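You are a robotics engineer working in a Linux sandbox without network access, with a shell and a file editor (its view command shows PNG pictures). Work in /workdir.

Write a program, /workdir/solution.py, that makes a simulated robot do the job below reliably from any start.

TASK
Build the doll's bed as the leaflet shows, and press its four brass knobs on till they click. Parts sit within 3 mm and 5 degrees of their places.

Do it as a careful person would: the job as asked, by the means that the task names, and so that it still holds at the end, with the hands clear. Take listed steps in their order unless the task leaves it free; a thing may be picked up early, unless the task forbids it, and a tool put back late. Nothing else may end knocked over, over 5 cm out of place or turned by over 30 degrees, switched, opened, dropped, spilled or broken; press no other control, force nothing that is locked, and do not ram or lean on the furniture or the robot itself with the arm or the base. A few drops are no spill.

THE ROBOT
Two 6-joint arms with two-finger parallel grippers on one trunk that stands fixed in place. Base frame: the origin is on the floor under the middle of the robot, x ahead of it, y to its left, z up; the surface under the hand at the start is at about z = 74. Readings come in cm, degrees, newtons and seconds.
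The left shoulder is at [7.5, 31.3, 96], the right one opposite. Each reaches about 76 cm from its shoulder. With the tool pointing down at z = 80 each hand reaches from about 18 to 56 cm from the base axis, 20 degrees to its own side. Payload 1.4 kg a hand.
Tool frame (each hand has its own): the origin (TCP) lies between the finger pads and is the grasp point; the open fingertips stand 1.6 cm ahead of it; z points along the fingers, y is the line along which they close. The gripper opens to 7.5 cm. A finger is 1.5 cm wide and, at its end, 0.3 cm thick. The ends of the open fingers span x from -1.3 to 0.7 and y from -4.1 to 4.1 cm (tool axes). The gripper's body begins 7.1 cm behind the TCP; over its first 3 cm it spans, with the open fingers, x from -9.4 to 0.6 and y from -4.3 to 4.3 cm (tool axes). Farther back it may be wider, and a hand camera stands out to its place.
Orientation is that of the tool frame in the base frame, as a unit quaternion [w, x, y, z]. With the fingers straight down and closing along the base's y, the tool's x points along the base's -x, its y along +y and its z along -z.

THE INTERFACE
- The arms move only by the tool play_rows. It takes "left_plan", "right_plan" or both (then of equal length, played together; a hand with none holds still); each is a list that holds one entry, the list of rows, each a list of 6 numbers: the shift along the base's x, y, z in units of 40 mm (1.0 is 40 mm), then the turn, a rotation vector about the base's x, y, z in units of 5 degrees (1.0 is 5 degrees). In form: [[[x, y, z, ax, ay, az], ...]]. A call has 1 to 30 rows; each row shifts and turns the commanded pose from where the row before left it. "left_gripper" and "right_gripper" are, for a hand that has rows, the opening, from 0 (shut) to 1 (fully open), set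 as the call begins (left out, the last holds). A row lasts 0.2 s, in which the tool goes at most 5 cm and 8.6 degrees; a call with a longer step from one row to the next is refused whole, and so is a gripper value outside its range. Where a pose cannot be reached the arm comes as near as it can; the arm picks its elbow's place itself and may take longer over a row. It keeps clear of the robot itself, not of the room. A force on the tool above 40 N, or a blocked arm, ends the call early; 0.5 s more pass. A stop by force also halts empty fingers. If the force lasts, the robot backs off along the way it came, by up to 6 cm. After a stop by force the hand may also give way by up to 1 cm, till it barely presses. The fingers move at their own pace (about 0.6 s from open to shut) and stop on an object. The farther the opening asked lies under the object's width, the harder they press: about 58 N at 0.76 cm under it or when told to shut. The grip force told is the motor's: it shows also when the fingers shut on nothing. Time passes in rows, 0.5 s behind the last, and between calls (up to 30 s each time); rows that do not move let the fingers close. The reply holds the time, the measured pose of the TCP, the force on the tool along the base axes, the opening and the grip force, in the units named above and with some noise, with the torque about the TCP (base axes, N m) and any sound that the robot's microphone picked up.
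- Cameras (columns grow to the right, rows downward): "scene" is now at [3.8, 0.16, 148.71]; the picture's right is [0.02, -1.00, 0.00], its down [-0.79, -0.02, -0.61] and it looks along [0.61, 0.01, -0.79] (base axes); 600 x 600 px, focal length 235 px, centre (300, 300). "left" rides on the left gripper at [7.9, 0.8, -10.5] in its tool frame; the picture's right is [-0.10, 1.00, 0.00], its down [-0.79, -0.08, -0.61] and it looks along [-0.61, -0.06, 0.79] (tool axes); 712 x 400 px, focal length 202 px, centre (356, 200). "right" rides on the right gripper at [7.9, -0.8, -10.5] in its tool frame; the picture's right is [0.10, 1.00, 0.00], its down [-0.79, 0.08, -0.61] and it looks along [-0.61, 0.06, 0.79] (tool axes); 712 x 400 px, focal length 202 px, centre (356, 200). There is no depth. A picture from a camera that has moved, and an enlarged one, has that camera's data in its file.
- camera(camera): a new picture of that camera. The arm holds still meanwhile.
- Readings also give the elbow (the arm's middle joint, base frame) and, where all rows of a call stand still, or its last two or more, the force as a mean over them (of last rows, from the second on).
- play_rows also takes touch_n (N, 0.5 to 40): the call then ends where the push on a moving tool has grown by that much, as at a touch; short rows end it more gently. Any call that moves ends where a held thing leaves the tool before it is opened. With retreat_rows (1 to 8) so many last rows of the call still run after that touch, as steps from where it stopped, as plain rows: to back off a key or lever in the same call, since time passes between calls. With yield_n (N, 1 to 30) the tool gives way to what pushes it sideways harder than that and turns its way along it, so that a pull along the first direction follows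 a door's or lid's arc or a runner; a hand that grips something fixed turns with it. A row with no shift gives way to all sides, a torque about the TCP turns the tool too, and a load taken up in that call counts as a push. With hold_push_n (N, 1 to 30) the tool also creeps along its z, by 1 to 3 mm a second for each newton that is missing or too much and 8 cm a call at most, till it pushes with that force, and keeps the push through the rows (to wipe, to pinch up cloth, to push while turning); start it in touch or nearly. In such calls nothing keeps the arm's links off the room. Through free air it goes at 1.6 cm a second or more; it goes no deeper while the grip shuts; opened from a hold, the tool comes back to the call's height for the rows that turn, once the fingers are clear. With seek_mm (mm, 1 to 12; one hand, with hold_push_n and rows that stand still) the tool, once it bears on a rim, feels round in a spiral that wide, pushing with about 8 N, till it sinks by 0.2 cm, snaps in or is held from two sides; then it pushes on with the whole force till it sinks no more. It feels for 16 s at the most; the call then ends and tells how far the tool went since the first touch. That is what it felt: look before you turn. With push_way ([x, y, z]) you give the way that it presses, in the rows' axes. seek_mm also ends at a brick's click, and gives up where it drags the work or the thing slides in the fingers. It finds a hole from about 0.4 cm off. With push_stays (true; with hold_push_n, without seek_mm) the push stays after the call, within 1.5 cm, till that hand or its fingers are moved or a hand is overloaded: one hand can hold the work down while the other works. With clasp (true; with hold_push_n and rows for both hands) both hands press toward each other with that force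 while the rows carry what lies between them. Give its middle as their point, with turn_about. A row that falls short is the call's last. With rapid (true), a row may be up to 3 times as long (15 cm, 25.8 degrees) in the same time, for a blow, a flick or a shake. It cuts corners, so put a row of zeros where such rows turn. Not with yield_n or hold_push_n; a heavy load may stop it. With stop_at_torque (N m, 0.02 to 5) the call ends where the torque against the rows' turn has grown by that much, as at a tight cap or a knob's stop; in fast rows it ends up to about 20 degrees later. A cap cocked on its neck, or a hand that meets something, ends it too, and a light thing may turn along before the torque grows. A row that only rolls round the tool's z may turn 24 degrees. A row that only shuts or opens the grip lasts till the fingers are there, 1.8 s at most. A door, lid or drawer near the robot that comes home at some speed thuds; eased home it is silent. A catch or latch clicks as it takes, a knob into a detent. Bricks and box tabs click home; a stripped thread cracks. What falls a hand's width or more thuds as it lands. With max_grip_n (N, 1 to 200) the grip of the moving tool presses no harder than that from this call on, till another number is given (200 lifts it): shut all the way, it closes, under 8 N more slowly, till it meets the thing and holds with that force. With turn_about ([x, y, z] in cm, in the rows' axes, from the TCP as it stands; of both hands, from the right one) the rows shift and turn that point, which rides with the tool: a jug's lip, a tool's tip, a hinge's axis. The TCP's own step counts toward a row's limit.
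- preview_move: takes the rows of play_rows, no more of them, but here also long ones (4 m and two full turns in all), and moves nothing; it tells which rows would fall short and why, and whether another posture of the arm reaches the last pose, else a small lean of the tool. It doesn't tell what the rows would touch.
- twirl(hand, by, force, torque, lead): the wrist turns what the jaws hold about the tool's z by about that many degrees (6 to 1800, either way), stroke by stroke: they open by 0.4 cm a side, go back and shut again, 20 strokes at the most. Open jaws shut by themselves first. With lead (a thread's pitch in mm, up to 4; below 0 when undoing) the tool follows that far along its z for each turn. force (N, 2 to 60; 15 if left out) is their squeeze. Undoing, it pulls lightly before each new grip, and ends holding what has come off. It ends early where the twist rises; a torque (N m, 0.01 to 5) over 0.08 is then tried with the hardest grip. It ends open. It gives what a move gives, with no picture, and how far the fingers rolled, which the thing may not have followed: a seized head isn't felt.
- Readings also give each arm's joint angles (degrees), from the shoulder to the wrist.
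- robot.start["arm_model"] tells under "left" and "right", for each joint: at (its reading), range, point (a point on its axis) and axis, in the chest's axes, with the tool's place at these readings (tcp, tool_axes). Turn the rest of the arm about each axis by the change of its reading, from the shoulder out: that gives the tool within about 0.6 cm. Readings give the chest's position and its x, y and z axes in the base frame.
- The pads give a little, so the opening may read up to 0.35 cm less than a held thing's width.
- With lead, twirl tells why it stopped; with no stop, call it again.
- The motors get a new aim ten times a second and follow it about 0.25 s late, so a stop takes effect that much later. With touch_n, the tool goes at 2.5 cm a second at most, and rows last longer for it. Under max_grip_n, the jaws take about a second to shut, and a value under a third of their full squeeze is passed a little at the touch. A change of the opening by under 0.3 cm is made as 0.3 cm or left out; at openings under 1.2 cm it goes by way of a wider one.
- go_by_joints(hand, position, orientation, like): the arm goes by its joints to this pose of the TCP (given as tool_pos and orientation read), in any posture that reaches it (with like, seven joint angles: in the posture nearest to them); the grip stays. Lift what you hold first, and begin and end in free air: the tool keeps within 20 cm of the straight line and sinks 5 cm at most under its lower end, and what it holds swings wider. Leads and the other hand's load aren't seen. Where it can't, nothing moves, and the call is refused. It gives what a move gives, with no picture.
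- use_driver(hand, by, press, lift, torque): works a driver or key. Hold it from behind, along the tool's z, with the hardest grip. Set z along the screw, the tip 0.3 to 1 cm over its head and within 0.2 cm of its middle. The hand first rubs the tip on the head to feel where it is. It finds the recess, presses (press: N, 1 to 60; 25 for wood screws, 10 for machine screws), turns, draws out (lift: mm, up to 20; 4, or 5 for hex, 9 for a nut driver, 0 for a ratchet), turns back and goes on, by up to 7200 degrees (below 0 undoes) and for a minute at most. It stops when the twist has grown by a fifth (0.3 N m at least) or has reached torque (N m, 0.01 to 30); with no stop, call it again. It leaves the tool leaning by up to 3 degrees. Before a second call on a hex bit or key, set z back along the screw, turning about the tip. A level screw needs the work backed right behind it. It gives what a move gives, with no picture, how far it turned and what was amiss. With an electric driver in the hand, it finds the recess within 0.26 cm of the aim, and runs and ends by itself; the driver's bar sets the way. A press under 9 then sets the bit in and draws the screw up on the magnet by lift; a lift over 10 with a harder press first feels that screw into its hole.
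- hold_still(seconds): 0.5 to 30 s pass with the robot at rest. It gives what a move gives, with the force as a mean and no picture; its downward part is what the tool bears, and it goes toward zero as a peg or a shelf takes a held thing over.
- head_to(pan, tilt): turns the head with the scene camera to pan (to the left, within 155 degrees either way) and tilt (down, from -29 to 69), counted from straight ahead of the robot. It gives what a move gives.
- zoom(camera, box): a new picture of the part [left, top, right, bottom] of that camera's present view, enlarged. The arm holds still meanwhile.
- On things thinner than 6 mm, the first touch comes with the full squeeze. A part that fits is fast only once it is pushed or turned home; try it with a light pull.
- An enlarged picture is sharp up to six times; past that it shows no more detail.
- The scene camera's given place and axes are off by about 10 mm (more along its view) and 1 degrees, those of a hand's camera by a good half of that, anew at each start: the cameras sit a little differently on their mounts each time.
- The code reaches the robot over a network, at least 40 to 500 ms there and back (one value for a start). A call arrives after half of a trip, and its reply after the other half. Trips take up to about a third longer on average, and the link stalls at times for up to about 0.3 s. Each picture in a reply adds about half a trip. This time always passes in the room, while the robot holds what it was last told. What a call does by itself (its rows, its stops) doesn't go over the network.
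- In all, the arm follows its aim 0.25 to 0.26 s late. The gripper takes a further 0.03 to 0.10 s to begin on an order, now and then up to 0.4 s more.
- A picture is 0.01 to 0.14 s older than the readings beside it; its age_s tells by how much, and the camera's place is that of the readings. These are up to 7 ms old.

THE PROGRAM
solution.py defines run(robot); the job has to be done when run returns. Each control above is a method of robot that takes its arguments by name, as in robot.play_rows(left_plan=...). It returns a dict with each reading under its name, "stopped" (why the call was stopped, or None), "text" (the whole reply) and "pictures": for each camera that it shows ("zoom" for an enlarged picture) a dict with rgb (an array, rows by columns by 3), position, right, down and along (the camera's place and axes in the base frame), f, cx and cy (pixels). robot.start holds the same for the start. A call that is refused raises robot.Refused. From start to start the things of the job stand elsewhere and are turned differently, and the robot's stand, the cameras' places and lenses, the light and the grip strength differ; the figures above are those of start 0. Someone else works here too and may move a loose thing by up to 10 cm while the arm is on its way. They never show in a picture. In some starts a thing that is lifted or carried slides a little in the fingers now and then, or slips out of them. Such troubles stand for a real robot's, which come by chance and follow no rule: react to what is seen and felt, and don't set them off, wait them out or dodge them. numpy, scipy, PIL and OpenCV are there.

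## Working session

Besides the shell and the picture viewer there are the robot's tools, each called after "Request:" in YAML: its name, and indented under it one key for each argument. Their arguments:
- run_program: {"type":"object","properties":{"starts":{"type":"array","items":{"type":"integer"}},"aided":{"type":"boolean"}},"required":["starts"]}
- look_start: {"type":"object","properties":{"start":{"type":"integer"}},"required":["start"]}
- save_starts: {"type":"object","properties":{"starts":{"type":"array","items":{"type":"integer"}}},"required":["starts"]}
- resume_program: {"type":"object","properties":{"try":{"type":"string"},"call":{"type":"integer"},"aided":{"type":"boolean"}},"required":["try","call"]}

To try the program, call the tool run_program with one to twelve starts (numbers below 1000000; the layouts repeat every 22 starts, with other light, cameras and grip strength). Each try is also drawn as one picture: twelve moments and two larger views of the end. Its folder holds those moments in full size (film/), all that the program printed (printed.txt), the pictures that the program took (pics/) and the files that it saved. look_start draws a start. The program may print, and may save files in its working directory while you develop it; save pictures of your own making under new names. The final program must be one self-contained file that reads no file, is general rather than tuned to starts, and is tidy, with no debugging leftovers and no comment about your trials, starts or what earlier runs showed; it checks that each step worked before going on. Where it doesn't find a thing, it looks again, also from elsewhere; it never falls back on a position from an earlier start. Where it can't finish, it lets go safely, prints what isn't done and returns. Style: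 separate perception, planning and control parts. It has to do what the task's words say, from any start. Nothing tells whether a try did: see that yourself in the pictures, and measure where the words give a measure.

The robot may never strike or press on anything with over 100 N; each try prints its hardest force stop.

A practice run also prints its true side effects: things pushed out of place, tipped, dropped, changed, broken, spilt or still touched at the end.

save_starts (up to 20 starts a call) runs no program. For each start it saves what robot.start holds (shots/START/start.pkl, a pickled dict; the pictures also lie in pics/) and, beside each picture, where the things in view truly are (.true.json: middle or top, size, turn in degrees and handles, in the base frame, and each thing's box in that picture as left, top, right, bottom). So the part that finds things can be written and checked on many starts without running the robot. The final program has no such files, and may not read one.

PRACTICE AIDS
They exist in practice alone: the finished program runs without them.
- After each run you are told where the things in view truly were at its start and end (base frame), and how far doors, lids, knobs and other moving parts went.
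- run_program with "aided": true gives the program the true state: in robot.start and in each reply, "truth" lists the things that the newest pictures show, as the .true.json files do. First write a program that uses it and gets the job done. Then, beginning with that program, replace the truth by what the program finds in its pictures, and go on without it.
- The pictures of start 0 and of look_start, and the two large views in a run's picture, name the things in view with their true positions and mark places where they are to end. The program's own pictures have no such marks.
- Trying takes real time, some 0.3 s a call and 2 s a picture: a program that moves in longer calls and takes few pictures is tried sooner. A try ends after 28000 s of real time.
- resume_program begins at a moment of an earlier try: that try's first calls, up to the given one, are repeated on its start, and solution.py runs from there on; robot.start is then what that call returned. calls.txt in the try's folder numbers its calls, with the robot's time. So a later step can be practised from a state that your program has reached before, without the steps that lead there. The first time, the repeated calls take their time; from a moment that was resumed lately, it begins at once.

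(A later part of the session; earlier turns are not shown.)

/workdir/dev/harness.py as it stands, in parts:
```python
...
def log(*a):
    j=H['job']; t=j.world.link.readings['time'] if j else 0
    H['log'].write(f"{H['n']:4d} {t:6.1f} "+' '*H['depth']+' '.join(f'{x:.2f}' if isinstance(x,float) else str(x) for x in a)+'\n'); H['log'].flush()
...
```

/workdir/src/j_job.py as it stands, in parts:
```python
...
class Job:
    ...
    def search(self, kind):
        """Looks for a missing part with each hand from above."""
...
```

View /tmp/l.png

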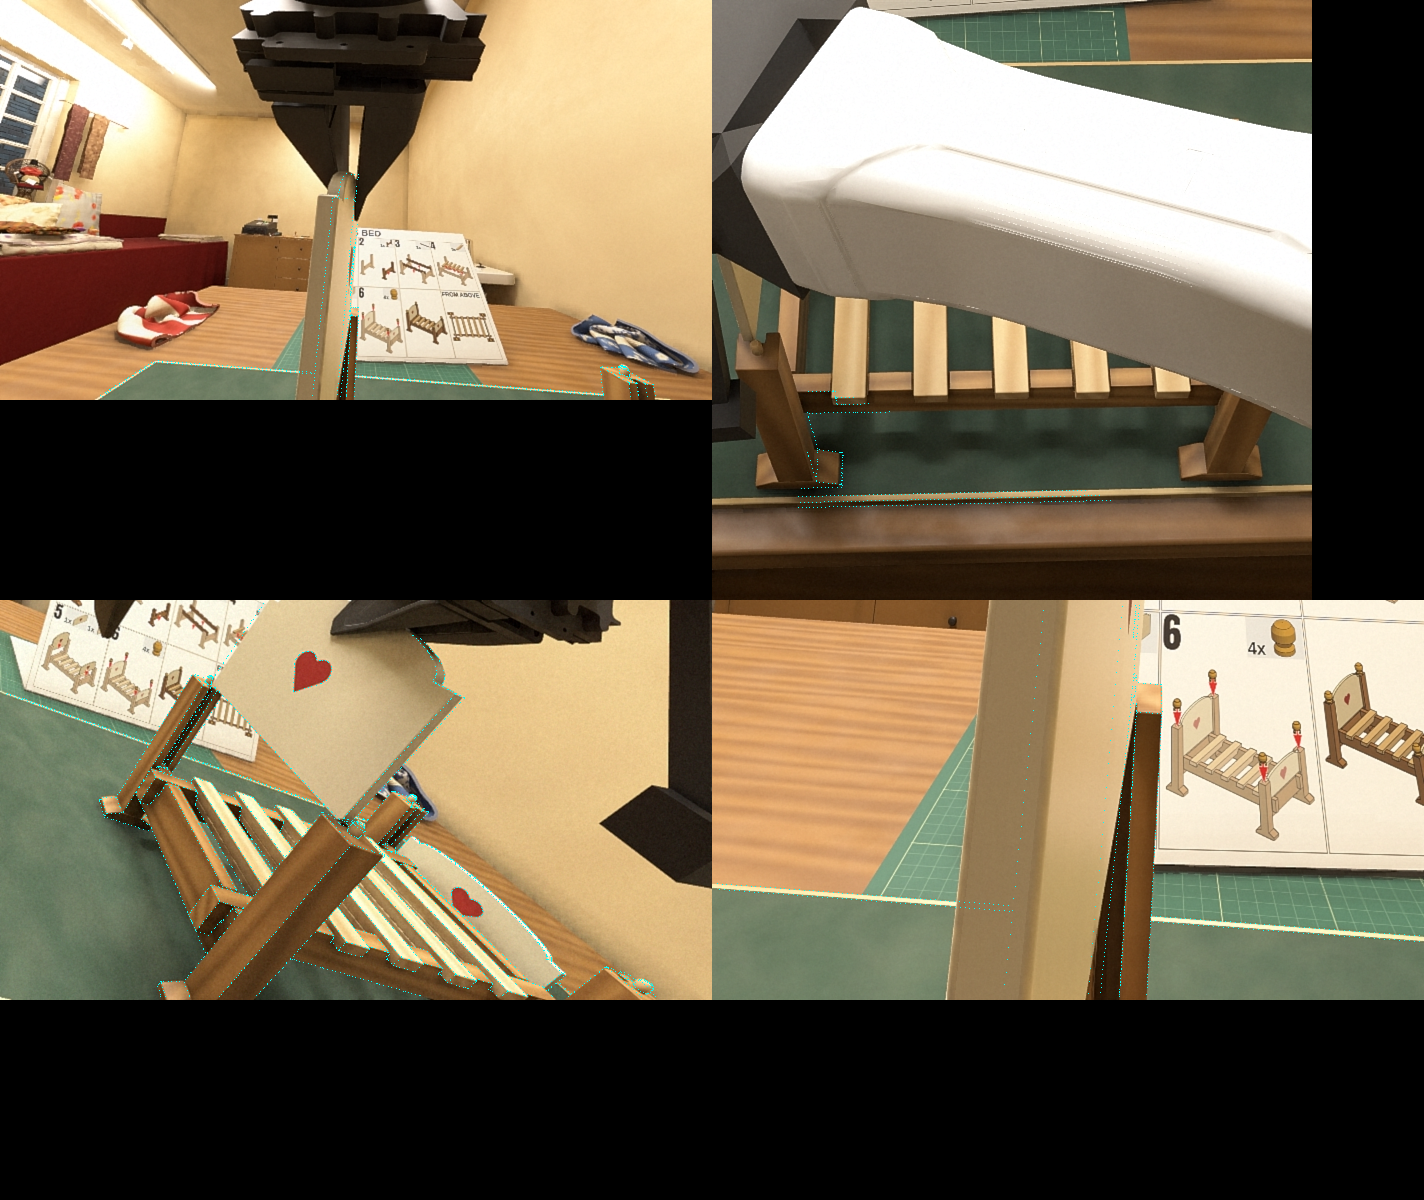

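```bash
cd /workdir; cat > dev/pan.py <<'EOF'
import sys,re,glob
import numpy as np
for d in sorted(sum([glob.glob('/workdir/runs/'+g) for g in sys.argv[2:]],[])):
    L=open(d+'/log.txt').read().splitlines(); kind=sys.argv[1]; out=[]
    for i,l in enumerate(L):
        if 'MOVE '+kind in l and '-> park' not in l:
            j=next(k for k in range(i+1,len(L)) if '----' in L[k] or 'END' in L[k] or 'SETBACK' in L[k])
            q=[float(x) for m in L[i:j] for x in re.findall(r'\| '+kind+r' [\d.]+,[\d.]+ q([\d.]+)',m)]
            ent=''.join(m.split('ENTER ')[1][0] for m in L[i:j] if 'ENTER' in m)
            m=re.search(r'-> .*?\(([\d.-]+),([\d.-]+).*(left|right) cost ([\d.]+).*lean (\d+)',l)
            out.append(f"({m[1]},{m[2]}) {m[3][0]} c{m[4]} lean{m[5]} calls {int(L[j].split()[0])-int(l.split()[0])} q{np.median(q) if q else 0:.2f}/{min(q) if q else 0:.2f} {ent}")
    print(d.split('/')[-1],' | '.join(out))
EOF
python dev/pan.py 'tall panel' '046_*' '045_*' '042_*'; python dev/pan.py 'short panel' '046_*' '045_*'
```

```text
042_start110 (41.48,10.79) r c1.7 lean52 calls 41 q0.86/0.85 T
042_start111 (46.80,8.78) r c2.1 lean52 calls 53 q0.89/0.85 T
042_start112 
042_start113 (45.46,12.95) r c2.0 lean62 calls 74 q0.88/0.87 T
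042_start115 (42.78,19.98) r c4.5 lean72 calls 74 q0.93/0.82 T
042_start118 (41.81,-3.36) r c1.0 lean30 calls 55 q0.87/0.83 T
042_start123 (42.48,-1.79) r c0.9 lean30 calls 44 q0.81/0.78 T
042_start125 
042_start127 (45.62,12.57) r c2.0 lean62 calls 51 q0.87/0.84 T
042_start128 (46.76,16.72) r c3.7 lean72 calls 41 q0.91/0.81 T
042_start130 (42.67,10.13) r c1.6 lean52 calls 42 q0.87/0.86 T
042_start131 (47.34,11.35) r c2.1 lean62 calls 41 q0.86/0.84 T
045_start132 (42.06,11.95) r c1.8 lean52 calls 80 q0.86/0.84 T
045_start133 (46.84,8.42) r c2.0 lean52 calls 54 q0.88/0.87 T
045_start134 (46.51,5.85) r c1.7 lean42 calls 8 q0.00/0.00  | (46.50,5.72) r c1.6 lean42 calls 55 q0.89/0.86 T
045_start135 (47.42,12.01) r c2.0 lean62 calls 41 q0.86/0.86 T
045_start136 (42.52,2.89) r c1.2 lean42 calls 39 q0.87/0.86 T
045_start137 (40.51,19.34) l c5.1 lean72 calls 58 q0.85/0.69 T
045_start138 (41.50,16.58) r c2.5 lean72 calls 61 q0.88/0.86 T
045_start139 (40.41,8.48) r c1.3 lean52 calls 40 q0.86/0.85 T
045_start140 (41.92,-4.15) r c1.0 lean30 calls 43 q0.91/0.89 T
045_start141 (46.67,11.77) r c2.0 lean62 calls 56 q0.89/0.87 T
045_start142 (40.97,1.21) r c1.1 lean42 calls 49 q0.90/0.88 T
045_start147 (39.47,0.37) r c1.0 lean42 calls 67 q0.85/0.82 T
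046_start143 (41.10,14.66) r c2.2 lean62 calls 91 q0.87/0.85 T
046_start144 (46.00,6.48) r c1.7 lean42 calls 58 q0.82/0.73 T
046_start145 (41.77,1.99) r c1.2 lean42 calls 203 q0.72/0.69 FFF | (41.80,1.90) r c1.1 lean30 calls 47 q0.81/0.73 T
046_start148 (39.77,3.03) r c1.3 lean42 calls 42 q0.87/0.86 T
046_start149 (45.65,10.72) r c2.0 lean62 calls 39 q0.88/0.87 T
046_start150 (47.97,18.25) r c2.8 lean72 calls 42 q0.90/0.88 T
046_start151 (46.05,14.88) r c2.6 lean62 calls 42 q0.71/0.57 T
046_start152 (41.07,9.97) r c1.7 lean62 calls 219 q0.71/0.55 F
046_start153 (46.13,10.55) r c2.0 lean62 calls 51 q0.89/0.85 T
046_start160 
046_start161 (42.71,7.09) r c1.3 lean42 calls 53 q0.92/0.90 T
046_start164 (40.78,2.64) r c1.1 lean42 calls 44 q0.87/0.83 T
045_start132 (42.73,-15.08) r c0.3 lean15 calls 45 q0.82/0.81 T
045_start133 (46.86,-18.72) r c0.5 lean15 calls 44 q0.84/0.82 T
045_start134 (46.78,-21.17) r c0.5 lean15 calls 39 q0.82/0.80 T
045_start135 (47.76,-15.12) r c0.6 lean15 calls 48 q0.80/0.77 T
045_start136 (42.76,-23.94) r c0.4 lean15 calls 43 q0.83/0.82 T
045_start137 (40.25,-7.81) r c0.4 lean15 calls 44 q0.83/0.81 T
045_start138 (41.92,-11.09) r c0.3 lean15 calls 46 q0.85/0.82 T
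045_start139 (40.35,-18.53) r c0.2 lean15 calls 63 q0.85/0.84 T
045_start140 (42.15,-31.25) r c0.6 lean15 calls 40 q0.89/0.87 T
045_start141 (46.36,-15.33) r c0.5 lean15 calls 48 q0.82/0.81 T
045_start142 (41.49,-25.85) r c0.4 lean15 calls 45 q0.85/0.82 T
045_start147 (39.65,-26.87) r c0.3 lean15 calls 38 q0.88/0.84 T
046_start143 (41.25,-12.42) r c0.3 lean15 calls 43 q0.81/0.79 T
046_start144 (46.49,-20.82) r c0.5 lean15 calls 42 q0.76/0.75 T
046_start145 (41.08,-25.02) r c0.4 lean15 calls 46 q0.81/0.79 T
046_start148 (40.00,-24.13) r c0.5 lean15 calls 53 q0.83/0.82 T
046_start149 (45.25,-16.27) r c0.4 lean15 calls 48 q0.81/0.80 T
046_start150 (48.20,-9.08) r c0.7 lean15 calls 45 q0.82/0.80 T
046_start151 (46.16,-12.26) r c0.5 lean15 calls 65 q0.78/0.76 T
046_start152 
046_start153 (46.18,-16.46) r c0.5 lean15 calls 64 q0.84/0.82 T
046_start160 
046_start161 (42.57,-19.90) r c0.3 lean15 calls 45 q0.83/0.81 T
046_start164 (40.96,-24.37) r c0.3 lean15 calls 45 q0.85/0.83 T
```

```bash
cd /workdir; cat src/f_grasps.py
```

```text
# ======================================================================================
# Planning: grasps, and the places of the parts in the bed
# ======================================================================================

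class Grasp:
    """The tool's pose in a part's frame, and the part's width between the fingers.

    In a rough grasp the tool comes to another pose, `approach`, and the part turns as it is gripped.
    """

    def __init__(self, local, width, cost, approach=None, span=None):
        self.local, self.width, self.cost, self.rough = local, width, cost, approach is not None
        self.approach, self.span = approach or local, span or width


def leaning(lean, yaw=0):
    """Tool axes that point down; a lean above zero lowers the camera's side."""
    return rot(EZ, yaw) @ rot(EY, 180 - lean)


def pinch(point, R, pad=(-0.3, 0, 0.5)):
    """The tool pose that brings a spot between the pads to a point."""
    return Pose(point - R @ pad, R)


def bar_grasps(section, alongs, leans, foot, reach, yaws=(0,)):
    """Grasps from above on a bar along x; the fingers end `foot` over its underside."""
    y0, y1, z0 = section
    for along, lean, yaw in itertools.product(alongs, leans, yaws):
        tool = pinch(np.array([along, (y0 + y1) / 2, 0]), leaning(lean, yaw), (-0.2, 0, 0.9))
        z, front, back = FINGER_CUTS[:3, :3].T
        lowest = tool(np.c_[np.r_[front, back], np.zeros(6), np.r_[z, z]])[:, 2].min()
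        yield Grasp(tool.shifted(EZ * (z0 + foot - lowest)), y1 - y0, (lean / 45) ** 2 + (along / reach) ** 2)


def knob_grasps(pad, cost):
    """Grasps across a knob's ball from all round, `pad` ahead of the tool's origin."""
    return [Grasp(pinch(np.zeros(3), leaning(lean), (-0.1, 0, pad)), 2.2, cost + 0.3 * (lean / 90) ** 2)
            for lean in range(-180, 180, 15)]


def grasps_of(kind, roll=0, foot=None):
    """The grasps on a part; for slats and rails, those from the side that lies on top."""
    solid, leans = SOLIDS[kind], (-30, -15, 0, 15, 30, 42)
    if kind in BARS:
        lying = Pose(R=rot(EX, roll))
        corners = lying(solid.corners)
        section = corners[:, 1].min(), corners[:, 1].max(), corners[:, 2].min()
        alongs = (0, -2, 2, -3.6, 3.6) if kind == "slat" else (0, -2.4, 2.4, -5, 5, -7.2, 7.2)
        foot = foot or (0.8 if np.ptp(corners[:, 2]) > 1.8 else 0.35)
        upright = bar_grasps(section, alongs, leans, foot, solid.high[0] / 2, (0, 180) if roll % 180 else (0,))
        return [Grasp(lying.inv @ grasp.local, grasp.width, grasp.cost) for grasp in upright]
    if kind == "knob":
        return knob_grasps(1.0, 0)
    if family(kind) == "panel":
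        shoulder, top, _ = PANELS[kind]
        return [Grasp(pinch(np.array([x, 0, shoulder + (top - shoulder) * np.sqrt(1 - (x / ARCH_HALF) ** 2) - 1.0]),
                            leaning(lean)), 0.6, (lean / 60) ** 2 + (x / 6) ** 2)
                for x in (0, -2, 2, -4, 4) for lean in (-45, -30, -15, 0, 15, 30, 42, 52, 62, 72, 82)]
    post = np.array([-8.5, 0, POST_TOP[kind.split()[0]] - 1.4])
    return [*bar_grasps((-0.6, 0.6, BAR_BOTTOM), (0, 2.5), leans, 1.4, 6),
            *(Grasp(pinch(post, leaning(lean, yaw)), 2.2, 1 + (lean / 45) ** 2)
              for yaw in (0, 90, 180, 270) for lean in (-60, -45, -30, -15, 0, 15, 30, 45, 60))]


def rough_grasps(kind, roll):
    """Grasps askew or shallow, for parts that lie too far off or too close to something for a square one."""
    grasps = []
    if kind == "knob":
        grasps += knob_grasps(1.3, 2)
        for twist, half, lean, pad in itertools.product(range(30, 151, 30), (0, 180), (-15, 0, 15, 30), (1.05, 1.3)):
            tool = pinch(KNOB_BULK / 2, leaning(90) @ rot(EZ, twist + half) @ rot(EY, -lean), (-0.1, 0, pad))
            grasps.append(Grasp(tool, 2.8, 3 + (lean / 45) ** 2 + 8 * (pad - 1.05), tool, 3.2))
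    elif kind in BARS:
        grasps += [Grasp(grasp.local, grasp.width, 2 + 3 * grasp.cost)
                   for grasp in grasps_of(kind, roll, BOARD_THICK + 0.25)]
        up = rot(EX, roll)[2]
        for grasp, (twist, slant) in itertools.product(grasps_of(kind, roll), (
                (0, 10), (0, -10), (0, 20), (0, -20), (20, 0), (-20, 0), (35, 0), (-35, 0), (35, 10), (-35, 10),
                (35, -10), (-35, -10))):
            tool = grasp.local.turned(rot(up, twist) @ rot(EX, slant), grasp.local((-0.2, 0, 0.9)))
            span = grasp.width + abs(twist) / 14
            grasps.append(Grasp(grasp.local, grasp.width, grasp.cost + 1 + abs(twist) / 12 + abs(slant) / 6,
                                tool.shifted(up * abs(slant) * span * 0.006), span))
    return grasps


def pressing_grasps():
    """Deep grasps on an upright knob; at a slight lean the push goes through the wrist."""
    return [Grasp(pinch(np.zeros(3), leaning(lean), (-0.3, 0, 0.7)), 2.2, ((lean - 10) / 12) ** 2)
            for lean in (0, 5, 10, 15, 20, 27, 35)]


def shunting_grasps(hitch):
    """Sets of grasps about the top of a rail's tooth, the most useful set first.

    The fingertips stand beside the rail near the hitch to push across, and in the slats' slots to push along.
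    """
    leans, teeth = (-30, -15, 0, 15, 30, 42), np.array([-0.5, 0.5]) * SLAT_PITCH
    for share in (3, 1) if hitch and hitch.axis else ():
        upright = bar_grasps((-0.6, 0.6, SLOT_FLOOR), [share * teeth[hitch.joint]], leans, -0.4, 9, (0, 180))
        yield [Grasp(grasp.local.turned(rot(EX, slant), EZ * SLOT_FLOOR), grasp.width + abs(slant) / 80,
                     grasp.cost + abs(slant) / 12) for grasp in upright for slant in (0, -10, 10, -20, 20)]
    yield list(bar_grasps((-TOOTH / 2, TOOTH / 2, SLOT_FLOOR), teeth, leans[:-1], 0.2, 9, (90, 270)))


def flat_on_pads(local):
    """The nearest pose, in the tool frame, in which a plate lies flat between the pads."""
    normal = local.R[:, 1] * np.sign(local.R[1, 1])
    R = swing(normal, EY)
    return Pose(R @ local.p * (1, 0, 1), R @ local.R)


def symmetries(kind):
    """Turns under which a part looks the same, each with a cost; the tall end best keeps its facing."""
    return [(Pose(R=rot(EZ, yaw)), 4.0 * (kind == "tall end" and yaw > 0))
            for yaw in range(0, 360, 15 if kind == "knob" else 180)]


def nearest_twin(kind, pose, to):
    """The pose among a part's symmetric ones that is turned least from another."""
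    if kind == "knob":
        return Pose(pose.p, swing(to.R[:, 2], pose.R[:, 2]) @ to.R)
    return min((pose @ turn for turn, _ in symmetries(kind)), key=lambda twin: twin.gap_to(to)[1])


def spanning(a, b):
    """The level pose midway between two points, with x from the first to the second."""
    return flat_pose(*(a + b) / 2, np.degrees(np.arctan2(b[1] - a[1], b[0] - a[0])))


# Heights over its seat at which a part could first touch the bed, and at which it enters its joint.
TOP = {"tall end": 0.0, "short end": 0.0, "rail": 3.0, "slat": 1.2, "knob": PEG_HEIGHT,
       "tall panel": POST_TOP["tall"] - PANEL_Z, "short panel": POST_TOP["short"] - PANEL_Z}
ENTRY = {**TOP, "rail": 2.8, "slat": 0.6}
HOVER = {kind: height + 2.2 for kind, height in TOP.items()}

# How far the corners of a part that counts as seated may be off, along its axes.
SEATED = {"tall end": (1.0, 1.0, 0.3), "short end": (0.8, 0.3, 0.3), "rail": (0.3, 0.35, 0.35),
          "slat": (0.3, 0.3, 0.35), "knob": (0.4, 0.4, 0.55), **dict.fromkeys(PANELS, (0.4, 0.45, 0.4))}


def key_points(*rows):
    """Rows of a point and its tolerances along the same axes; a point off the middle has a twin."""
    rows = np.array([(*point, *tolerance) for point, tolerance in rows], float)
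    return np.vstack([rows, (rows * (-1, -1, 1, 1, 1, 1))[rows[:, :2].any(1)]])


# What counts in lining up: the points that meet the joint, and one above them for the tilt.
FINGER_KEYS = key_points(((0, 1.5, 0.8), (0.2, 0.16, 0.18)), ((0, 0, -8), (0.6, 0.4, 9)))
JOINT_KEYS = {"tall end": key_points(((RAIL_X, 0, 0), (0.3, 0.08, 0.12)), ((0, 0, 7), (9, 0.2, 9))),
              "short end": key_points(((RAIL_X, 0, 0), (0.07, 0.06, 0.12)), ((0, 0, 7), (9, 0.15, 9))),
              "rail": key_points(((END_SPACING / 2, 0, 0), (0.09, 0.1, 0.17)), ((0, 0, 3), (9, 0.15, 9))),
              "slat": key_points(((5.1, 0, 0), (0.11, 0.1, 0.2)), ((0, 0, 3), (9, 0.17, 9))),
              "knob": key_points(((0, 0, -KNOB_MIDDLE), (0.05, 0.05, 0.17)), ((0, 0, 3), (0.25, 0.25, 9))),
              **{kind: key_points(((7.8, 0, 0), (0.1, 0.04, 0.18)), ((0, 0, 10), (9, 0.3, 9))) for kind in PANELS}}


def joint_points(kind, pose):
    """The points at which a part at this pose meets its joint."""
    keys = JOINT_KEYS[kind]
    return pose(keys[keys[:, 5] < 1, :3])


class Slot:
    """One place in the bed: a point of the part that carries it, or the span between those of two."""

    def __init__(self, name, kind, supports, offset):
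        self.name, self.kind, self.supports, self.offset = name, kind, supports, offset
        self.part = None
        self.top, self.entry, self.hover = TOP[kind], ENTRY[kind], HOVER[kind]

    @property
    def actual(self):
        return self.pose if self.part is None else self.part.pose

    @property
    def bearings(self):
        return [support.actual @ self.offset for support in self.supports] or [self.offset]

    @property
    def pose(self):
        bearings = self.bearings
        return bearings[0] if len(bearings) == 1 else spanning(*(bearing.p for bearing in bearings))

    @property
    def gate(self):
        """The pose on its way down at which the part enters its joint."""
        return self.pose.shifted(EZ * self.entry)

    def gap_to(self, pose):
        return nearest_twin(self.kind, self.pose, pose).gap_to(pose)

    def vacate(self):
        part, self.part = self.part, None
        part.slot = None
        part.set_loose(part.pose)

    def stances(self, pose):
        """The ways in which a part that was let go at about this pose may rest here."""
        return [nearest_twin(self.kind, self.pose, pose)]

    def guides(self, pose):
        """Whether a part at this pose lies in the slot, but has yet to be slid home."""
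        return False

    def holds(self, pose):
        """Whether a part at this pose sits in the slot."""
        seat, corners = nearest_twin(self.kind, self.pose, pose), SOLIDS[self.kind].box()
        return bool(np.all(np.abs((pose(corners) - seat(corners)) @ seat.R) < SEATED[self.kind]))


Hitch = collections.namedtuple("Hitch", "joint axis side")


class RailSlot(Slot):
    """A rail may ride on an end's bar, till it is shunted along or across to where their notches meet."""

    RIDE = NOTCH_FLOOR - RAIL_Z

    def __init__(self, *arguments):
        super().__init__(*arguments)
        self.shunts = collections.Counter()

    @property
    def gate(self):
        """The rail aims at the short end, which is the lighter one to take along to the right spacing."""
        return Pose(self.bearings[0].p, self.pose.R) @ Pose((END_SPACING / 2, 0, self.entry))

    def upright(self, pose):
        """A rail's pose with the seat's facing, and turned about its teeth till it has no roll."""
        pose = nearest_twin(self.kind, pose, self.pose)
        return pose.turned(swing(pose.R[:, 1], unit(cross(EZ, pose.R[:, 0]))), pose(EZ * SLOT_FLOOR))

    def _offsets(self, pose):
        """How far a rail's joints with the short and the tall end are from their seats."""
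        joints = joint_points(self.kind, self.upright(pose))[::-1]
        return (joints - [bearing.p for bearing in self.bearings]) @ self.pose.R

    def stances(self, pose):
        offsets, stances = self._offsets(pose), [Pose()]
        for rides in np.array([(0, 1), (1, 0), (1, 1)]):
            short, tall = np.c_[np.full(2, offsets[:, 0].mean()), rides * offsets[:, 1], rides * self.RIDE]
            stances.append(Pose((short + tall) / 2, swing(EX, unit(tall - short + EX * END_SPACING))))
        return [nearest_twin(self.kind, self.pose @ stance, pose) for stance in stances]

    def guides(self, pose):
        return pose.tilt < 30 and bool(np.all(np.abs(self._offsets(pose) - EZ * self.RIDE / 2) < (2.5, 1.0, 1.2)))

    def hitch(self, pose, axes=(0, 1)):
        """How a rail is most likely off on the first bar that it rides on, or None; bevels guide it across."""
        wedged = abs(pose.R[2, 1]) > 0.12
        for joint, offset in enumerate(self._offsets(pose)):
            if offset[2] > (0.5 if wedged else self.RIDE - 0.35):
                return max((Hitch(joint, axis, side) for axis in axes for side in (-1, 1)),
                           key=lambda way: way.side * offset[way.axis] - 0.08 * way.axis - 0.15 * self.shunts[way])
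        return None

    def shunt(self, pose, hitch):
        """The shift that takes a rail from a hitch to a little past its seat; counts as a try."""
        self.shunts[hitch] += 1
        off = hitch.side * self._offsets(pose)[hitch.joint, hitch.axis]
        return -hitch.side * np.clip(off + 0.3, 0.3, 0.6) * self.pose.R[:, hitch.axis]


def skew(slot):
    """How far the part in a slot stands to one side of it."""
    return slot.pose.inv(slot.part.pose.p)[0]


def level_with_slot(part):
    """Where a part of the bed that was shifted comes down again."""
    return flat_pose(*part.pose.p[:2], part.slot.pose.p[2], part.pose.yaw)


def holder_slot(kind, pose):
    """The place in the holder from which a panel was taken."""
    slot = Slot("holder", kind, [], flat_pose(*pose.p, pose.yaw))
    slot.top = slot.entry = SOLIDS["holder"].high[2] - HOLDER_FLOOR
    slot.hover = slot.top + 2.2
    return slot


def bed_slots(site):
    """The slots in the leaflet's order, for a bed about a site whose y points to the tall end."""
    tall = Slot("tall end", "tall end", [], site @ Pose(EY * END_SPACING / 2))
    short = Slot("short end", "short end", [tall], Pose(-EY * END_SPACING))
    ends = {"tall": tall, "short": short}
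    rails = [RailSlot(f"{side} rail", "rail", [short, tall], Pose((x, 0, RAIL_Z)))
             for side, x in (("far", RAIL_X), ("near", -RAIL_X))]
    slats = [Slot(f"slat {k + 3}", "slat", rails[::-1], Pose((k * SLAT_PITCH, 0, SLAT_Z - RAIL_Z)))
             for k in (2, -2, 1, -1, 0)]
    panels = [Slot(f"{name} panel", f"{name} panel", [end], Pose(EZ * PANEL_Z)) for name, end in ends.items()]
    knobs = [Slot(f"{side} knob of the {name} end", "knob", [end], Pose((x, 0, POST_TOP[name] + KNOB_MIDDLE)))
             for side, x in (("far", PEG_X), ("near", -PEG_X)) for name, end in ends.items()]
    return [tall, short] + rails + slats + panels + knobs
```

```bash
cd /workdir; cat src/g_plan.py
```

```text
# ======================================================================================
# Planning: reach, clearance, routes and the order of moves
# ======================================================================================

class Carry:
    """One pick and put: the tool's pose at the pick, and the part's pose when let go."""

    def __init__(self, part, arm, grasp, pick, release, cost):
        self.part, self.arm, self.grasp, self.pick, self.release = part, arm, grasp, pick, release
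        self.cost, self.settled = cost, None


def cheapest(carries):
    return min((carry for carry in carries if carry), key=lambda carry: carry.cost, default=None)


def gap_between(part, bodies):
    balls = part.solid.balls
    return (box_gaps(part.pose(balls[:, :3]), bodies) - balls[:, 3]).min()


def stacked(poses):
    return np.array([pose.p for pose in poses]), np.array([pose.R for pose in poses])


def chained(a, b):
    """Each pose of one stack chained with each of another."""
    return (a[0][..., None, :] + np.einsum("...ij,nj->...ni", a[1], b[0]), a[1][..., None, :, :] @ b[1])


class Planner:
    LIFT, LOW_LIFT, FALL = 5.0, 2.8, 0.2
    PLAY = 0.55
    LOW_MARGIN, HIGH_MARGIN = np.array([4, 4, 15, 4, 4, 4]), np.array([4, 4, 9, 4, 4, 4])
    TRANSIT_GAP = 2.2
    BEAM = screen((-6, 6, -10, 10, 0, 70))  # along the scene camera's line of sight
    HAND_ROOM = screen((-10, 12, -5, 5, -20, 2))

    def __init__(self, world):
        self.world = world
        behind = BOARD_HALF[0] + 2
        keep_out = screen((behind, 70, -25, 25, -1, 8), (behind + 2, 70, -25, 25, -1, 27),
                          (behind + 2, 70, -80, 80, -1, 4), (-60, 70, -100, -70, -1, 100))
        self.fixtures = [Frame(Pose(), world.board, keep_out),
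                         Frame(Pose(), None, screen(*(np.transpose(b).ravel() for b in TRUNK_BOXES)))]
        self.slots, self.reserved, self.random = [], [], np.random.default_rng(0)
        self.caution = 1.0  # the share of the joints' margins that plans keep

    def obstacles(self, *without):
        return [thing for thing in self.world.things if thing not in without] + self.fixtures

    @contextlib.contextmanager
    def only(self, parts):
        """Plans as if there were no other parts than these."""
        everything, self.world.parts = self.world.parts, parts
        yield
        self.world.parts = everything

    def last_slot(self, kind):
        return [slot for slot in self.slots if slot.kind == kind][-1]

    def ghosts(self, slots):
        """The parts that the bed still lacks, as bodies in their places."""
        return [Frame(slot.pose, None, SOLIDS[slot.kind]) for slot in slots if slot.part is None]

    def _gaps(self, centres, radii, obstacles, floor):
        """Least distance of each set of balls from the obstacles and from what they stand on."""
        flat = centres.reshape(-1, 3)
        low, high = flat.min(0), flat.max(0)
        near = [body for body in obstacles if norm(np.clip(middle := body.pose(body.solid.centre), low, high) - middle)
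                < body.solid.radius + 10]
        gaps = box_gaps(centres, near)
        if floor:
            table = centres[..., 2] - self.world.board.pose.p[2] + BOARD_THICK
            gaps = np.minimum(gaps, np.minimum(table, box_gaps(centres, [self.world.board])) + 0.15)
        return (gaps - radii).min(-1)

    def clearance(self, arm, q, opening, obstacles, load=None, floor=True):
        """Least gap of the arm at these readings; its bulkier parts count as larger than they are."""
        places, axes = arm.calibration.chain(q)
        hand = gripper_balls(opening)
        hand[:, 3] += 0.5 * (hand[:, 2] < -4.5)
        if load is not None:
            hand = np.vstack([hand, np.c_[load.local(load.solid.balls[:, :3]), load.solid.balls[:, 3]]])
        sets = [(places[-1], axes[-1], hand)] + [(places[k], axes[k], balls + (0, 0, 0, 1))
                                                 for k, balls in LINK_BALLS.items()]
        centres = np.concatenate([p[..., None, :] + balls[:, :3] @ np.swapaxes(R, -1, -2) for p, R, balls in sets], -2)
        return self._gaps(centres, np.concatenate([balls[:, 3] for *_, balls in sets]), obstacles, floor)

    def _strain(self, arm, q):
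        room = np.minimum(q - arm.linkage.low - self.caution * self.LOW_MARGIN,
                          arm.linkage.high - self.caution * self.HIGH_MARGIN - q)
        room = np.nan_to_num(room, nan=-1).min(-1)
        return np.where(room > 0, ramp(room, 14, 0), np.inf)

    def rate(self, arm, p, R, opening, width, rise, obstacles=None):
        """Cost of coming down by `rise` to each tool pose and closing there; without obstacles, an estimate."""
        cost = np.full(p.shape[:-1], np.inf)
        corners = box(-0.5, 0.6, -opening / 2, opening / 2, TIP_Z, TIP_Z)[::2]
        corners = np.vstack([corners, box(-9.8, 0.6, -4.9, 4.9, -5.4, -5.4)[::2], (12, 0, -10.5)])
        lowest = p[..., 2] + (R[..., 2, :] @ corners.T).min(-1)
        pick = (lowest > floor_at(self.world.board, p[..., 0], p[..., 1]) - 0.9 * (obstacles is not None)) & (R[..., 2, 2] < 0.3)
        p, R = p[pick], R[pick]
        qs = [arm.calibration.solve(p + EZ * rise * share, R) for share in (0, 1)]
        own = np.maximum(*(self._strain(arm, q) for q in qs))
        own += ramp(np.linalg.norm(p - arm.linkage.base, axis=1), 40, 70) + np.nan_to_num(ramp(qs[0][:, 2], 50, 37))
        within = np.isfinite(own)
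        if obstacles is not None and within.any():
            low, high = (q[within] for q in qs)
            gap = self.clearance(arm, np.array([low, (2 * low + high) / 3, high]), opening, obstacles).min(0)
            gap = np.minimum(gap, self.clearance(arm, low, width, []))
            own[within] += np.where(gap > 0.2, 2 * ramp(gap, 0.55, 0.2), np.inf)
        cost[pick] = own
        return cost

    def options(self, arm, kind, grasps, poses, rise, obstacles=None, picking=False):
        """For each pose of a part and each grasp: the least cost, and the symmetry that gives it."""
        turns, extra = zip(*symmetries(kind))
        p, R = chained(chained(stacked(poses), stacked(turns)),
                       stacked([grasp.approach if picking else grasp.local for grasp in grasps]))
        jaws = [((grasp.span if picking else grasp.width) + 2 * self.PLAY, grasp.width) for grasp in grasps]
        cost = np.zeros(p.shape[:-1])
        for jaw in set(jaws):
            same = np.all(np.equal(jaws, jaw), 1)
            cost[..., same] = self.rate(arm, p[:, :, same], R[:, :, same], *jaw, rise, obstacles)
        cost += np.array(extra)[:, None]
        return cost.min(1), cost.argmin(1)

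    def picks(self, part, arm, grasps, obstacles, rise=LIFT):
        """The grasps that can take a part as it lies, each with its cost and tool pose, best first."""
        if not grasps:
            return []
        cost, turn = self.options(arm, part.kind, grasps, [part.pose], rise, obstacles, picking=True)
        turns = symmetries(part.kind)
        return sorted(((c + grasp.cost, grasp, part.pose @ turns[k][0] @ grasp.approach)
                       for c, k, grasp in zip(cost[0], turn[0], grasps) if np.isfinite(c)), key=first)

    def _carry(self, part, arm, picks, pose, rise, obstacles):
        if not picks:
            return None
        put, turn = self.options(arm, part.kind, [grasp for _, grasp, _ in picks], [pose], rise, obstacles)
        k = np.argmin(total := put[0] + [cost for cost, _, _ in picks])
        release = pose @ symmetries(part.kind)[turn[0, k]][0]
        return Carry(part, arm, *picks[k][1:], release, total[k]) if np.isfinite(total[k]) else None

    @staticmethod
    def _grasps(part, rough):
        return (rough_grasps if rough else grasps_of)(part.kind, nearest_roll(part.kind, part.pose))

    def direct(self, part, slot, rough=False, ghosts=(), exact=True):
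        """The cheapest way of taking a part to its slot in one grip, or None."""
        if rough and part.kind == "knob":
            return None
        grasps = self._grasps(part, rough)
        at_pick, at_put = (self.obstacles(*w) + list(ghosts) if exact else None for w in ((), (part,)))
        return cheapest(self._carry(part, arm, self.picks(part, arm, grasps, at_pick), slot.pose,
                                    HOVER[part.kind], at_put) for arm in self.world.arms)

    def handle(self, part, ghosts=()):
        """The best grasp on a part of the bed, to press it or to shift it; or None."""
        grasps = pressing_grasps() if part.kind == "knob" else grasps_of(part.kind)
        return cheapest(Carry(part, arm, grasp, tool, part.pose, cost) for arm in self.world.arms for cost, grasp, tool
                        in self.picks(part, arm, grasps, self.obstacles() + list(ghosts), self.LOW_LIFT)[:1])

    def straddle(self, rail, slot):
        """The best stand for the fingers about a rail that has to be shunted to its seat; or None."""
        pose, obstacles = slot.upright(rail.pose), self.obstacles(rail)
        for grasps in shunting_grasps(slot.hitch(rail.pose)):
            tools, width, carries = [pose @ grasp.local for grasp in grasps], grasps[0].width, []
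            for arm in self.world.arms:
                costs = self.rate(arm, *stacked(tools), width + 3.3, width, self.LOW_LIFT, obstacles)
                carries += [Carry(rail, arm, grasp, tool, rail.pose, cost + grasp.cost)
                            for grasp, tool, cost in zip(grasps, tools, costs) if np.isfinite(cost)]
            if carries:
                return cheapest(carries)
        return None

    def room_before(self, kind):
        """What the bed takes up on the felt by the time that parts of a kind have their turn."""
        if family(kind) == "end" or kind == "rail" and self.slots[1].part is None:
            return self.ghosts(self.slots[:{"tall end": 0, "short end": 1, "rail": 2}[kind]])
        middle = self.slots[0].pose.toward(self.slots[1].pose, 0.5)
        return [Frame(middle, None, screen((-9.6, 9.6, -16.1, 16.1, 0, 7.5)))] + self.ghosts(self.slots[:2])

    def _spots(self, part, obstacles, count=300):
        """Free places on the felt, each as the pose of letting go, the pose after, and a cost."""
        random, board, solid = self.random, self.world.board.pose, part.solid
        roll = nearest_roll(part.kind, part.pose)
        if part.kind == "knob":
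            rolls, count = ([(90, 90), (117, 90), (132, 90)], count) if roll > 90 else ([(90, 90)], count // 2)
        elif part.family == "end" or roll == 0:
            rolls = [(0, 0)]
        else:
            rolls = [(roll - 53 * np.sign(roll), roll - 90 * np.sign(roll)), (roll, roll)]
        tries = count * (60 if part.kind == "rail" else 15)
        shares = random.random((tries, 2)) ** (1.6, 1)
        middles = board(np.c_[2 - BOARD_HALF + shares * (2 * BOARD_HALF - (9, 4)), np.zeros(tries)])
        yaws = random.uniform(0, 360, tries)
        lying = resting(part.kind, rot(EX, rolls[0][1]), 0, 0, 0)
        spread = lying(solid.balls[:, :3]) @ np.swapaxes(spin(2, yaws), 1, 2)
        borne = middles[:, None] + spread * (0.7 if part.kind in BARS else 1)
        inside = np.all(np.abs(board.inv(borne)[..., :2]) < BOARD_HALF - 2, (1, 2))
        gaps = np.zeros(tries)
        gaps[inside] = np.min([box_gaps((middles[:, None] + spread)[inside] + EZ * rise, obstacles) - solid.balls[:, 3]
                               for rise in (0, self.LIFT)], (0, 2))
        spots = []
        for angles in rolls:
            topples = angles[0] != angles[1]
            for k in np.flatnonzero(gaps > 1.8 + 1.2 * topples)[:count // len(rolls)]:
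                release, after = (resting(part.kind, rot(EZ, yaws[k]) @ rot(EX, roll), *middles[k]) for roll in angles)
                spots.append((release.shifted(EZ * self.FALL * (1 + topples)), after, 1.5 * ramp(gaps[k], 6, 1.8)))
        return spots

    def park(self, part, slot, rough=False, for_long=False):
        """A carry to a free place from which the part goes best to its slot, or None."""
        arms, kind = self.world.arms, part.kind
        picks = [self.picks(part, arm, self._grasps(part, rough), self.obstacles()) for arm in arms]
        bed = self.room_before(kind) + self.reserved if for_long else []
        spots = self._spots(part, self.obstacles(part) + bed) if any(picks) and part.family != "panel" else []
        if not spots:
            return None
        release, settled, crowding = zip(*spots)
        earlier = self.ghosts(self.slots[:self.slots.index(slot)])
        fixed = self.obstacles(*self.world.loose(), self.world.holder) + earlier
        seated = Part(kind, slot.pose)
        puts = [self.picks(seated, arm, grasps_of(kind), fixed, HOVER[kind]) for arm in arms]

        def legs(ends, poses):
            cost = np.full((len(arms), len(poses)), np.inf)
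            for k, (arm, own) in enumerate(zip(arms, ends)):
                if own:
                    before, grasps, _ = zip(*own[:14])
                    cost[k] = (self.options(arm, kind, grasps, poses, self.LIFT)[0] + before).min(1)
            return cost

        there, onward = legs(picks, release), legs(puts, settled)
        away = np.array([[norm((pose.p - arm.linkage.base)[:2]) for pose in settled] for arm in arms])
        detour = (12 + away.max(0) / 20 + 10 * ramp(away.min(0), 44, 62)
                  + [abs(nearest_roll(kind, pose)) / 15 * (kind != "knob") for pose in settled])
        hopeful, safe = (there.min(0) + ahead + crowding for ahead in (np.minimum(onward.min(0), detour), detour))
        best = None
        for k in dict.fromkeys([*np.argsort(hopeful)[:40], *np.argsort(safe)[:20]]):
            if hopeful[k] >= (best.cost - 0.7 if best else np.inf):
                continue
            a, b = there[:, k].argmin(), onward[:, k].argmin()
            carry = self._carry(part, arms[a], picks[a][:30], release[k], self.LIFT, self.obstacles(part))
            after = Part(kind, settled[k])
            if carry and not (for_long and self.in_the_way(after)):
                again = self.picks(after, arms[b], [grasp for _, grasp, _ in puts[b]],
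                                   self.obstacles(part) + earlier + [after])
                ahead = {grasp: cost - grasp.cost for cost, grasp, _ in puts[b]}
                carry.settled = settled[k]
                carry.cost += min([detour[k]] + [cost + ahead[grasp] for cost, grasp, _ in again]) + crowding[k]
                best = cheapest((best, carry))
        return best

    def put_aside(self, part, arm, origin, taken_at):
        """A carry that takes a held part to a free place on the felt, or back to where it lay.

        Where its grip allows neither, the tool goes back to where it took the part.
        """
        grasp, obstacles = Grasp(part.local.inv, arm.opening, 0), self.obstacles(part)
        aloft = 50 * (origin.p[2] > self.world.BOARD_LEVEL + 2.5)
        spots = [((taken_at @ part.local).shifted(EZ * 2 * self.FALL), origin, 99),
                 (origin.shifted(EZ * self.FALL), origin, 1.5 + aloft)]
        spots += self._spots(part, obstacles + self.room_before(part.kind))
        cost, turn = self.options(arm, part.kind, [grasp], [spot[0] for spot in spots], self.LIFT, obstacles)
        k = np.argmin(cost[:, 0] + [spot[2] for spot in spots])
        carry = Carry(part, arm, grasp, None, spots[k][0] @ symmetries(part.kind)[turn[k, 0]][0], cost[k, 0])
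        carry.settled = spots[k][1]
        return carry

    def next_carry(self, parts, slot, for_long=False):
        """The best next move toward filling a slot with one of these parts, or None."""
        best = None
        for parking, rough, extra in ((False, False, 0), (True, False, 2), (False, True, 2), (True, True, 5)):
            if best and best.cost < extra + 3 or for_long and not parking:
                continue
            carry = cheapest(self.park(part, slot, rough, for_long) if parking else self.direct(part, slot, rough)
                             for part in parts)
            if carry:
                carry.cost += 2 * parking
            best = cheapest((best, carry))
        return best

    def hindrances(self, slot):
        """The other loose parts that keep the hands from those for a slot; the room that they take is reserved."""
        others = [part for part in self.world.loose() if part.kind != slot.kind and part.family != "panel"]
        with self.only([part for part in self.world.parts if part not in others]):
            carry = self.next_carry(self.world.loose(slot.kind), slot)
        if carry is None:
            return []
        tools = [carry.pick, carry.release @ carry.grasp.local]
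        self.reserved = [Frame(tool, None, self.HAND_ROOM) for tool in tools]
        q, opening = carry.arm.calibration.solve(*stacked(tools)), carry.grasp.span + 2 * self.PLAY
        return [part for part in others if self.clearance(carry.arm, q, opening, [part], floor=False).min() < 0.5]

    def in_the_way(self, part):
        """Whether a loose part lies in the bed's room, or couldn't be taken later, or might roll off the table."""
        if part.kind == "knob" and self.world.board.pose.inv(part.pose.p)[0] < 1 - BOARD_HALF[0]:
            return True
        room = self.room_before(part.kind)
        gap = gap_between(part, room)
        if part.family in ("panel", "holder") or gap > 12:
            return False
        if gap < (4 if part.family == "end" else 1.2):
            return True
        turn = self.slots.index(self.last_slot(part.kind)) - (part.kind == "rail" and self.slots[1].part is None)
        before = [Frame(slot.actual, None, SOLIDS[slot.kind]) for slot in self.slots[:turn]]
        fixed = self.obstacles(*self.world.parts)
        now, then = (min([9] + [pick[0] for arm in self.world.arms for pick in
                                self.picks(part, arm, self._grasps(part, False), fixed + bed)[:1]])
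                     for bed in ([], before))
        return then > now + 3 or then == 9

    def choose_site(self):
        """Lays the bed along the board's near edge, where it takes the fewest moves and leaves some reach to spare."""
        sites = [bed_slots(self.world.board.pose @ Pose((10.4 - BOARD_HALF[0], y, 0))) for y in np.arange(-27.5, 28, 1.5)]

        @functools.cache
        def cost(measure, k):
            self.slots = sites[k]
            return measure()

        ranked = sorted((cost(self._site_cost, k), k) for k in range(1, len(sites) - 1)
                        if max(abs(slot.pose.p[1]) for slot in sites[k][:2]) < 40)
        best = (np.inf, ranked[0][1])
        for moves, k in ranked:
            if moves < best[0] and moves + cost(self._reach_cost, k) < best[0]:
                reach = [cost(self._reach_cost, near) for near in (k, k - 1, k + 1)]
                best = min(best, (moves + 0.7 * reach[0] + 0.3 * max(reach), k))
        self.slots = sites[best[1]]
        self.world.bed.local = self.slots[0].pose.toward(self.slots[1].pose, 0.5)

    def _site_cost(self):
        cost = 0.0
        for thing in self.world.things:
            weight = {"rail": 8, "end": 0, "panel": 100, "holder": 100}.get(thing.family, 4)
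            if weight:
                gap = gap_between(thing, self.room_before(thing.kind))
                cost += weight * ramp(gap, 3.0 if weight == 100 else 6.0, 1.2)
            if thing.family in ("end", "rail", "slat"):
                carry = self.direct(thing, self.last_slot(thing.kind), exact=False)
                cost += min(carry.cost if carry else np.inf, 6)
        return cost

    def _reach_cost(self):
        """The cost of the steps that leave no choice: the far rail, the panels and the far knobs."""
        ends, rail = self.ghosts(self.slots[:2]), Part("rail", self.slots[2].pose)
        costs = [min([60] + [pick[0] for arm in self.world.arms for pick in
                             self.picks(rail, arm, grasps_of("rail"), ends + self.fixtures, HOVER["rail"])[:1]])]
        panels = self.world.loose("tall panel") + self.world.loose("short panel")
        for k, panel in enumerate(panels):
            with self.only(panels[k:]):
                carry = self.direct(panel, self.last_slot(panel.kind), ghosts=ends)
            costs.append(carry.cost if carry else 60)
        for slot in self.slots[11:13]:
            with self.only([]):
                carry = self.handle(Part("knob", slot.pose), ends)
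            costs.append(2.2 * carry.cost if carry else 60)
        return sum(costs)

    def vantage(self, arm, pose, opening, load=None):
        """Joint angles at or near a tool pose, with room for the errors that only a look takes away."""
        offsets = np.mgrid[-3:3.1:1.5, -3:3.1:1.5, 0:4.1:2].reshape(3, -1).T
        offsets = offsets[np.argsort(np.linalg.norm(offsets, axis=1))]
        q = arm.calibration.solve(pose.p + offsets * np.array([1, 0.5])[:, None, None], pose.R + 0 * offsets[..., None])
        within = np.all(arm.linkage.room(q) > 2, 0)
        if not within.any():
            return q[0, 0]
        gaps, midway = self.clearance(arm, q[:, within], opening, self.obstacles(load), load)
        merit = np.minimum(gaps, self.TRANSIT_GAP + 0.3) - 0.15 * np.linalg.norm(offsets[within], axis=1)
        merit -= 1.5 * ramp(q[0, within, 2], 40, 24)
        return q[0, within][np.argmax(merit - 5 * (midway < min(gaps[0], 1.0) - 0.1))]

    def _other_arm(self, arm):
        return [body for other in self.world.arms if other is not arm for body in other.bodies]

    def lookout(self, arm, slot):
        """Joint angles from which the idle arm's camera sees a joint from the side, or None."""
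        focus = joint_points(slot.kind, slot.gate) + EZ * 0.3
        middle, side = focus.mean(0), np.sign(arm.linkage.base[1])
        bearing, height, away, roll, askance = (values.ravel() for values in np.meshgrid(
            side * np.arange(45, 151, 15), (15, 25, 35, 47), (30, 38, 48, 60), (-45, 0, 45), (-32, 0, 32)))
        R = spin(2, bearing + 180) @ spin(1, 90 + height) @ spin(2, roll)
        ways, R = -R[..., 2], R @ spin(0, askance) @ rot(EY, 18)
        eyes = middle + ways * away[:, None]
        q = arm.calibration.solve(eyes - R @ arm.camera.local.p, R)
        sight = unit(self.world.scene.pose.p - middle)
        merit = np.linalg.norm(cross(ways, sight), axis=1) * np.minimum(1, 42 / away) - 0.15 * self._strain(arm, q)
        merit -= 0.05 * (askance != 0)
        if slot.kind in PANELS:  # seen squarely, a plate doesn't show how it is turned
            merit -= 0.36 * ramp(np.abs(ways @ slot.pose.R[:, 1]), 0.7, 1)
        q, eyes, merit = (values[np.isfinite(merit)] for values in (q, eyes, merit))
        if not len(q):
            return None
        working = self._other_arm(arm)
        screens = working + [part for part in self.world.parts
                             if part.slot and part.slot not in slot.supports]
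        points, eyes = np.tile(focus, (len(q), 1)), np.repeat(eyes, len(focus), 0)
        hidden = np.any([body.solid.hides(body.pose.inv(points), body.pose.inv(eyes), 0.4) for body in screens], 0)
        merit -= 0.6 * hidden.reshape(len(q), -1).mean(1) + 0.0008 * np.abs(q - arm.q).max(1)
        lowered = [Frame(body.pose.shifted(-EZ * HOVER[slot.kind]), None, body.solid) for body in working]
        beam = Frame(Pose(middle, swing(EZ, sight)), None, self.BEAM)
        rooms = [self.clearance(arm, q, arm.opening, bodies, floor=False)
                 for bodies in (self.obstacles(), working + lowered, [beam])]
        merit -= 0.2 * ramp(rooms[1], 9, 5) + 0.3 * ramp(rooms[2], 3, -2)
        clear = (rooms[0] > 3) & (rooms[1] > 5) & (rooms[2] > -2)
        return q[clear][np.argmax(merit[clear])] if clear.any() else None

    def passable(self, arm, path, load):
        """Whether the arm gets along joint waypoints without running into anything, however narrowly."""
        qs = np.vstack([np.linspace(a, b, 30) for a, b in zip([arm.q] + path, path)])
        return self.clearance(arm, qs, arm.opening, self.obstacles(load) + self._other_arm(arm), load).min() > -0.3

    def route(self, arm, goal, opening, load=None):
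        """Joint waypoints from where the arm is to a goal, clear of everything; or None."""
        overhung = [body for body in self.fixtures[:1] if load is not None and gap_between(load, [body]) < 0.5]
        obstacles = [body for body in self.obstacles(load) if body not in overhung] + self._other_arm(arm)
        start = arm.q
        ends = self.clearance(arm, np.array([start, goal]), opening, obstacles, load)
        tools = [arm.calibration.pose(q) for q in (start, goal)]

        def raised(q, tool):
            upward = [arm.calibration.solve(tool.p + EZ * rise, tool.R) for rise in (4, 9, 15, 22)]
            upward = [[node] for node in upward if arm.linkage.room(node) > 3]
            tipped = [nodes + [(nodes or [q])[0] - (0, angle, 0, 0, 0, 0)]
                      for nodes in [[]] + upward[:2] for angle in (12, 24, 36)]
            outward = [[q + (angle * np.sign(arm.linkage.base[1]), 0, 0, 0, 0, 0)] for angle in (15, 30)]
            return [[q] + nodes for nodes in [[]] + upward + tipped + outward]

        def shortfall(a, b):
            key = a.tobytes() + b.tobytes()
            if key not in checked:
                qs = np.linspace(a, b, int(np.abs(b - a).max() / 2) + 2)
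                places = arm.calibration.chain(qs)[0][-1]
                needed = np.min([gap - 0.15 + 0.25 * np.maximum(np.linalg.norm(places - tool.p, axis=1) - 4, 0)
                                 for gap, tool in zip(ends, tools)], 0)
                checked[key] = np.max(np.minimum(needed, self.TRANSIT_GAP)
                                      - self.clearance(arm, qs, opening, obstacles, load))
            return checked[key]

        checked, paths = {}, []
        for a, b in itertools.product(raised(start, tools[0]), raised(goal, tools[1])):
            paths += [a + b[::-1], a + [rest_joints(arm)] + b[::-1]]
        paths.sort(key=lambda path: np.sum(np.linalg.norm(np.diff(path, axis=0) * (1, 1, 1, .6, .5, .3), axis=1) + 5))
        for allowed in (0.0, 0.7):
            for path in paths:
                legs = sorted(zip(path, path[1:]), key=lambda leg: np.abs(leg[1] - leg[0]).max())
                if all(shortfall(a, b) <= allowed for a, b in legs):
                    return path[1:]
        return wander(start, goal, lambda a, b: arm.linkage.room(b) > 0.5 and shortfall(a, b) <= 0.3)


def wander(start, goal, passable):
    """Waypoints from a start to a goal, found by growing a tree of free legs from each; or None."""
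    random, trees = np.random.default_rng(0), ([[start]], [[goal]])
    for count in range(500):
        own, other = trees[count % 2], trees[1 - count % 2]
        aim = random.normal(start + random.random() * (goal - start), 25)
        branch = min(own, key=lambda path: norm(path[-1] - aim))
        node = branch[-1] + unit(aim - branch[-1]) * random.uniform(5, 25)
        if passable(branch[-1], node):
            own.append(branch + [node])
            facing = min(other, key=lambda path: norm(path[-1] - node))
            if passable(node, facing[-1]):
                path, route = (own[-1] + facing[::-1])[::-1 if count % 2 else 1], []
                while len(path) > 1:
                    path = path[max([1] + [k for k in range(2, len(path)) if passable(path[0], path[k])]):]
                    route.append(path[0])
                return route
    return None


def rest_joints(arm):
    """Drawn back and up, so that the scene camera sees the whole board."""
    return np.array([5 * np.sign(arm.linkage.base[1]), -35, 85, 75, 0, 0.0])
```

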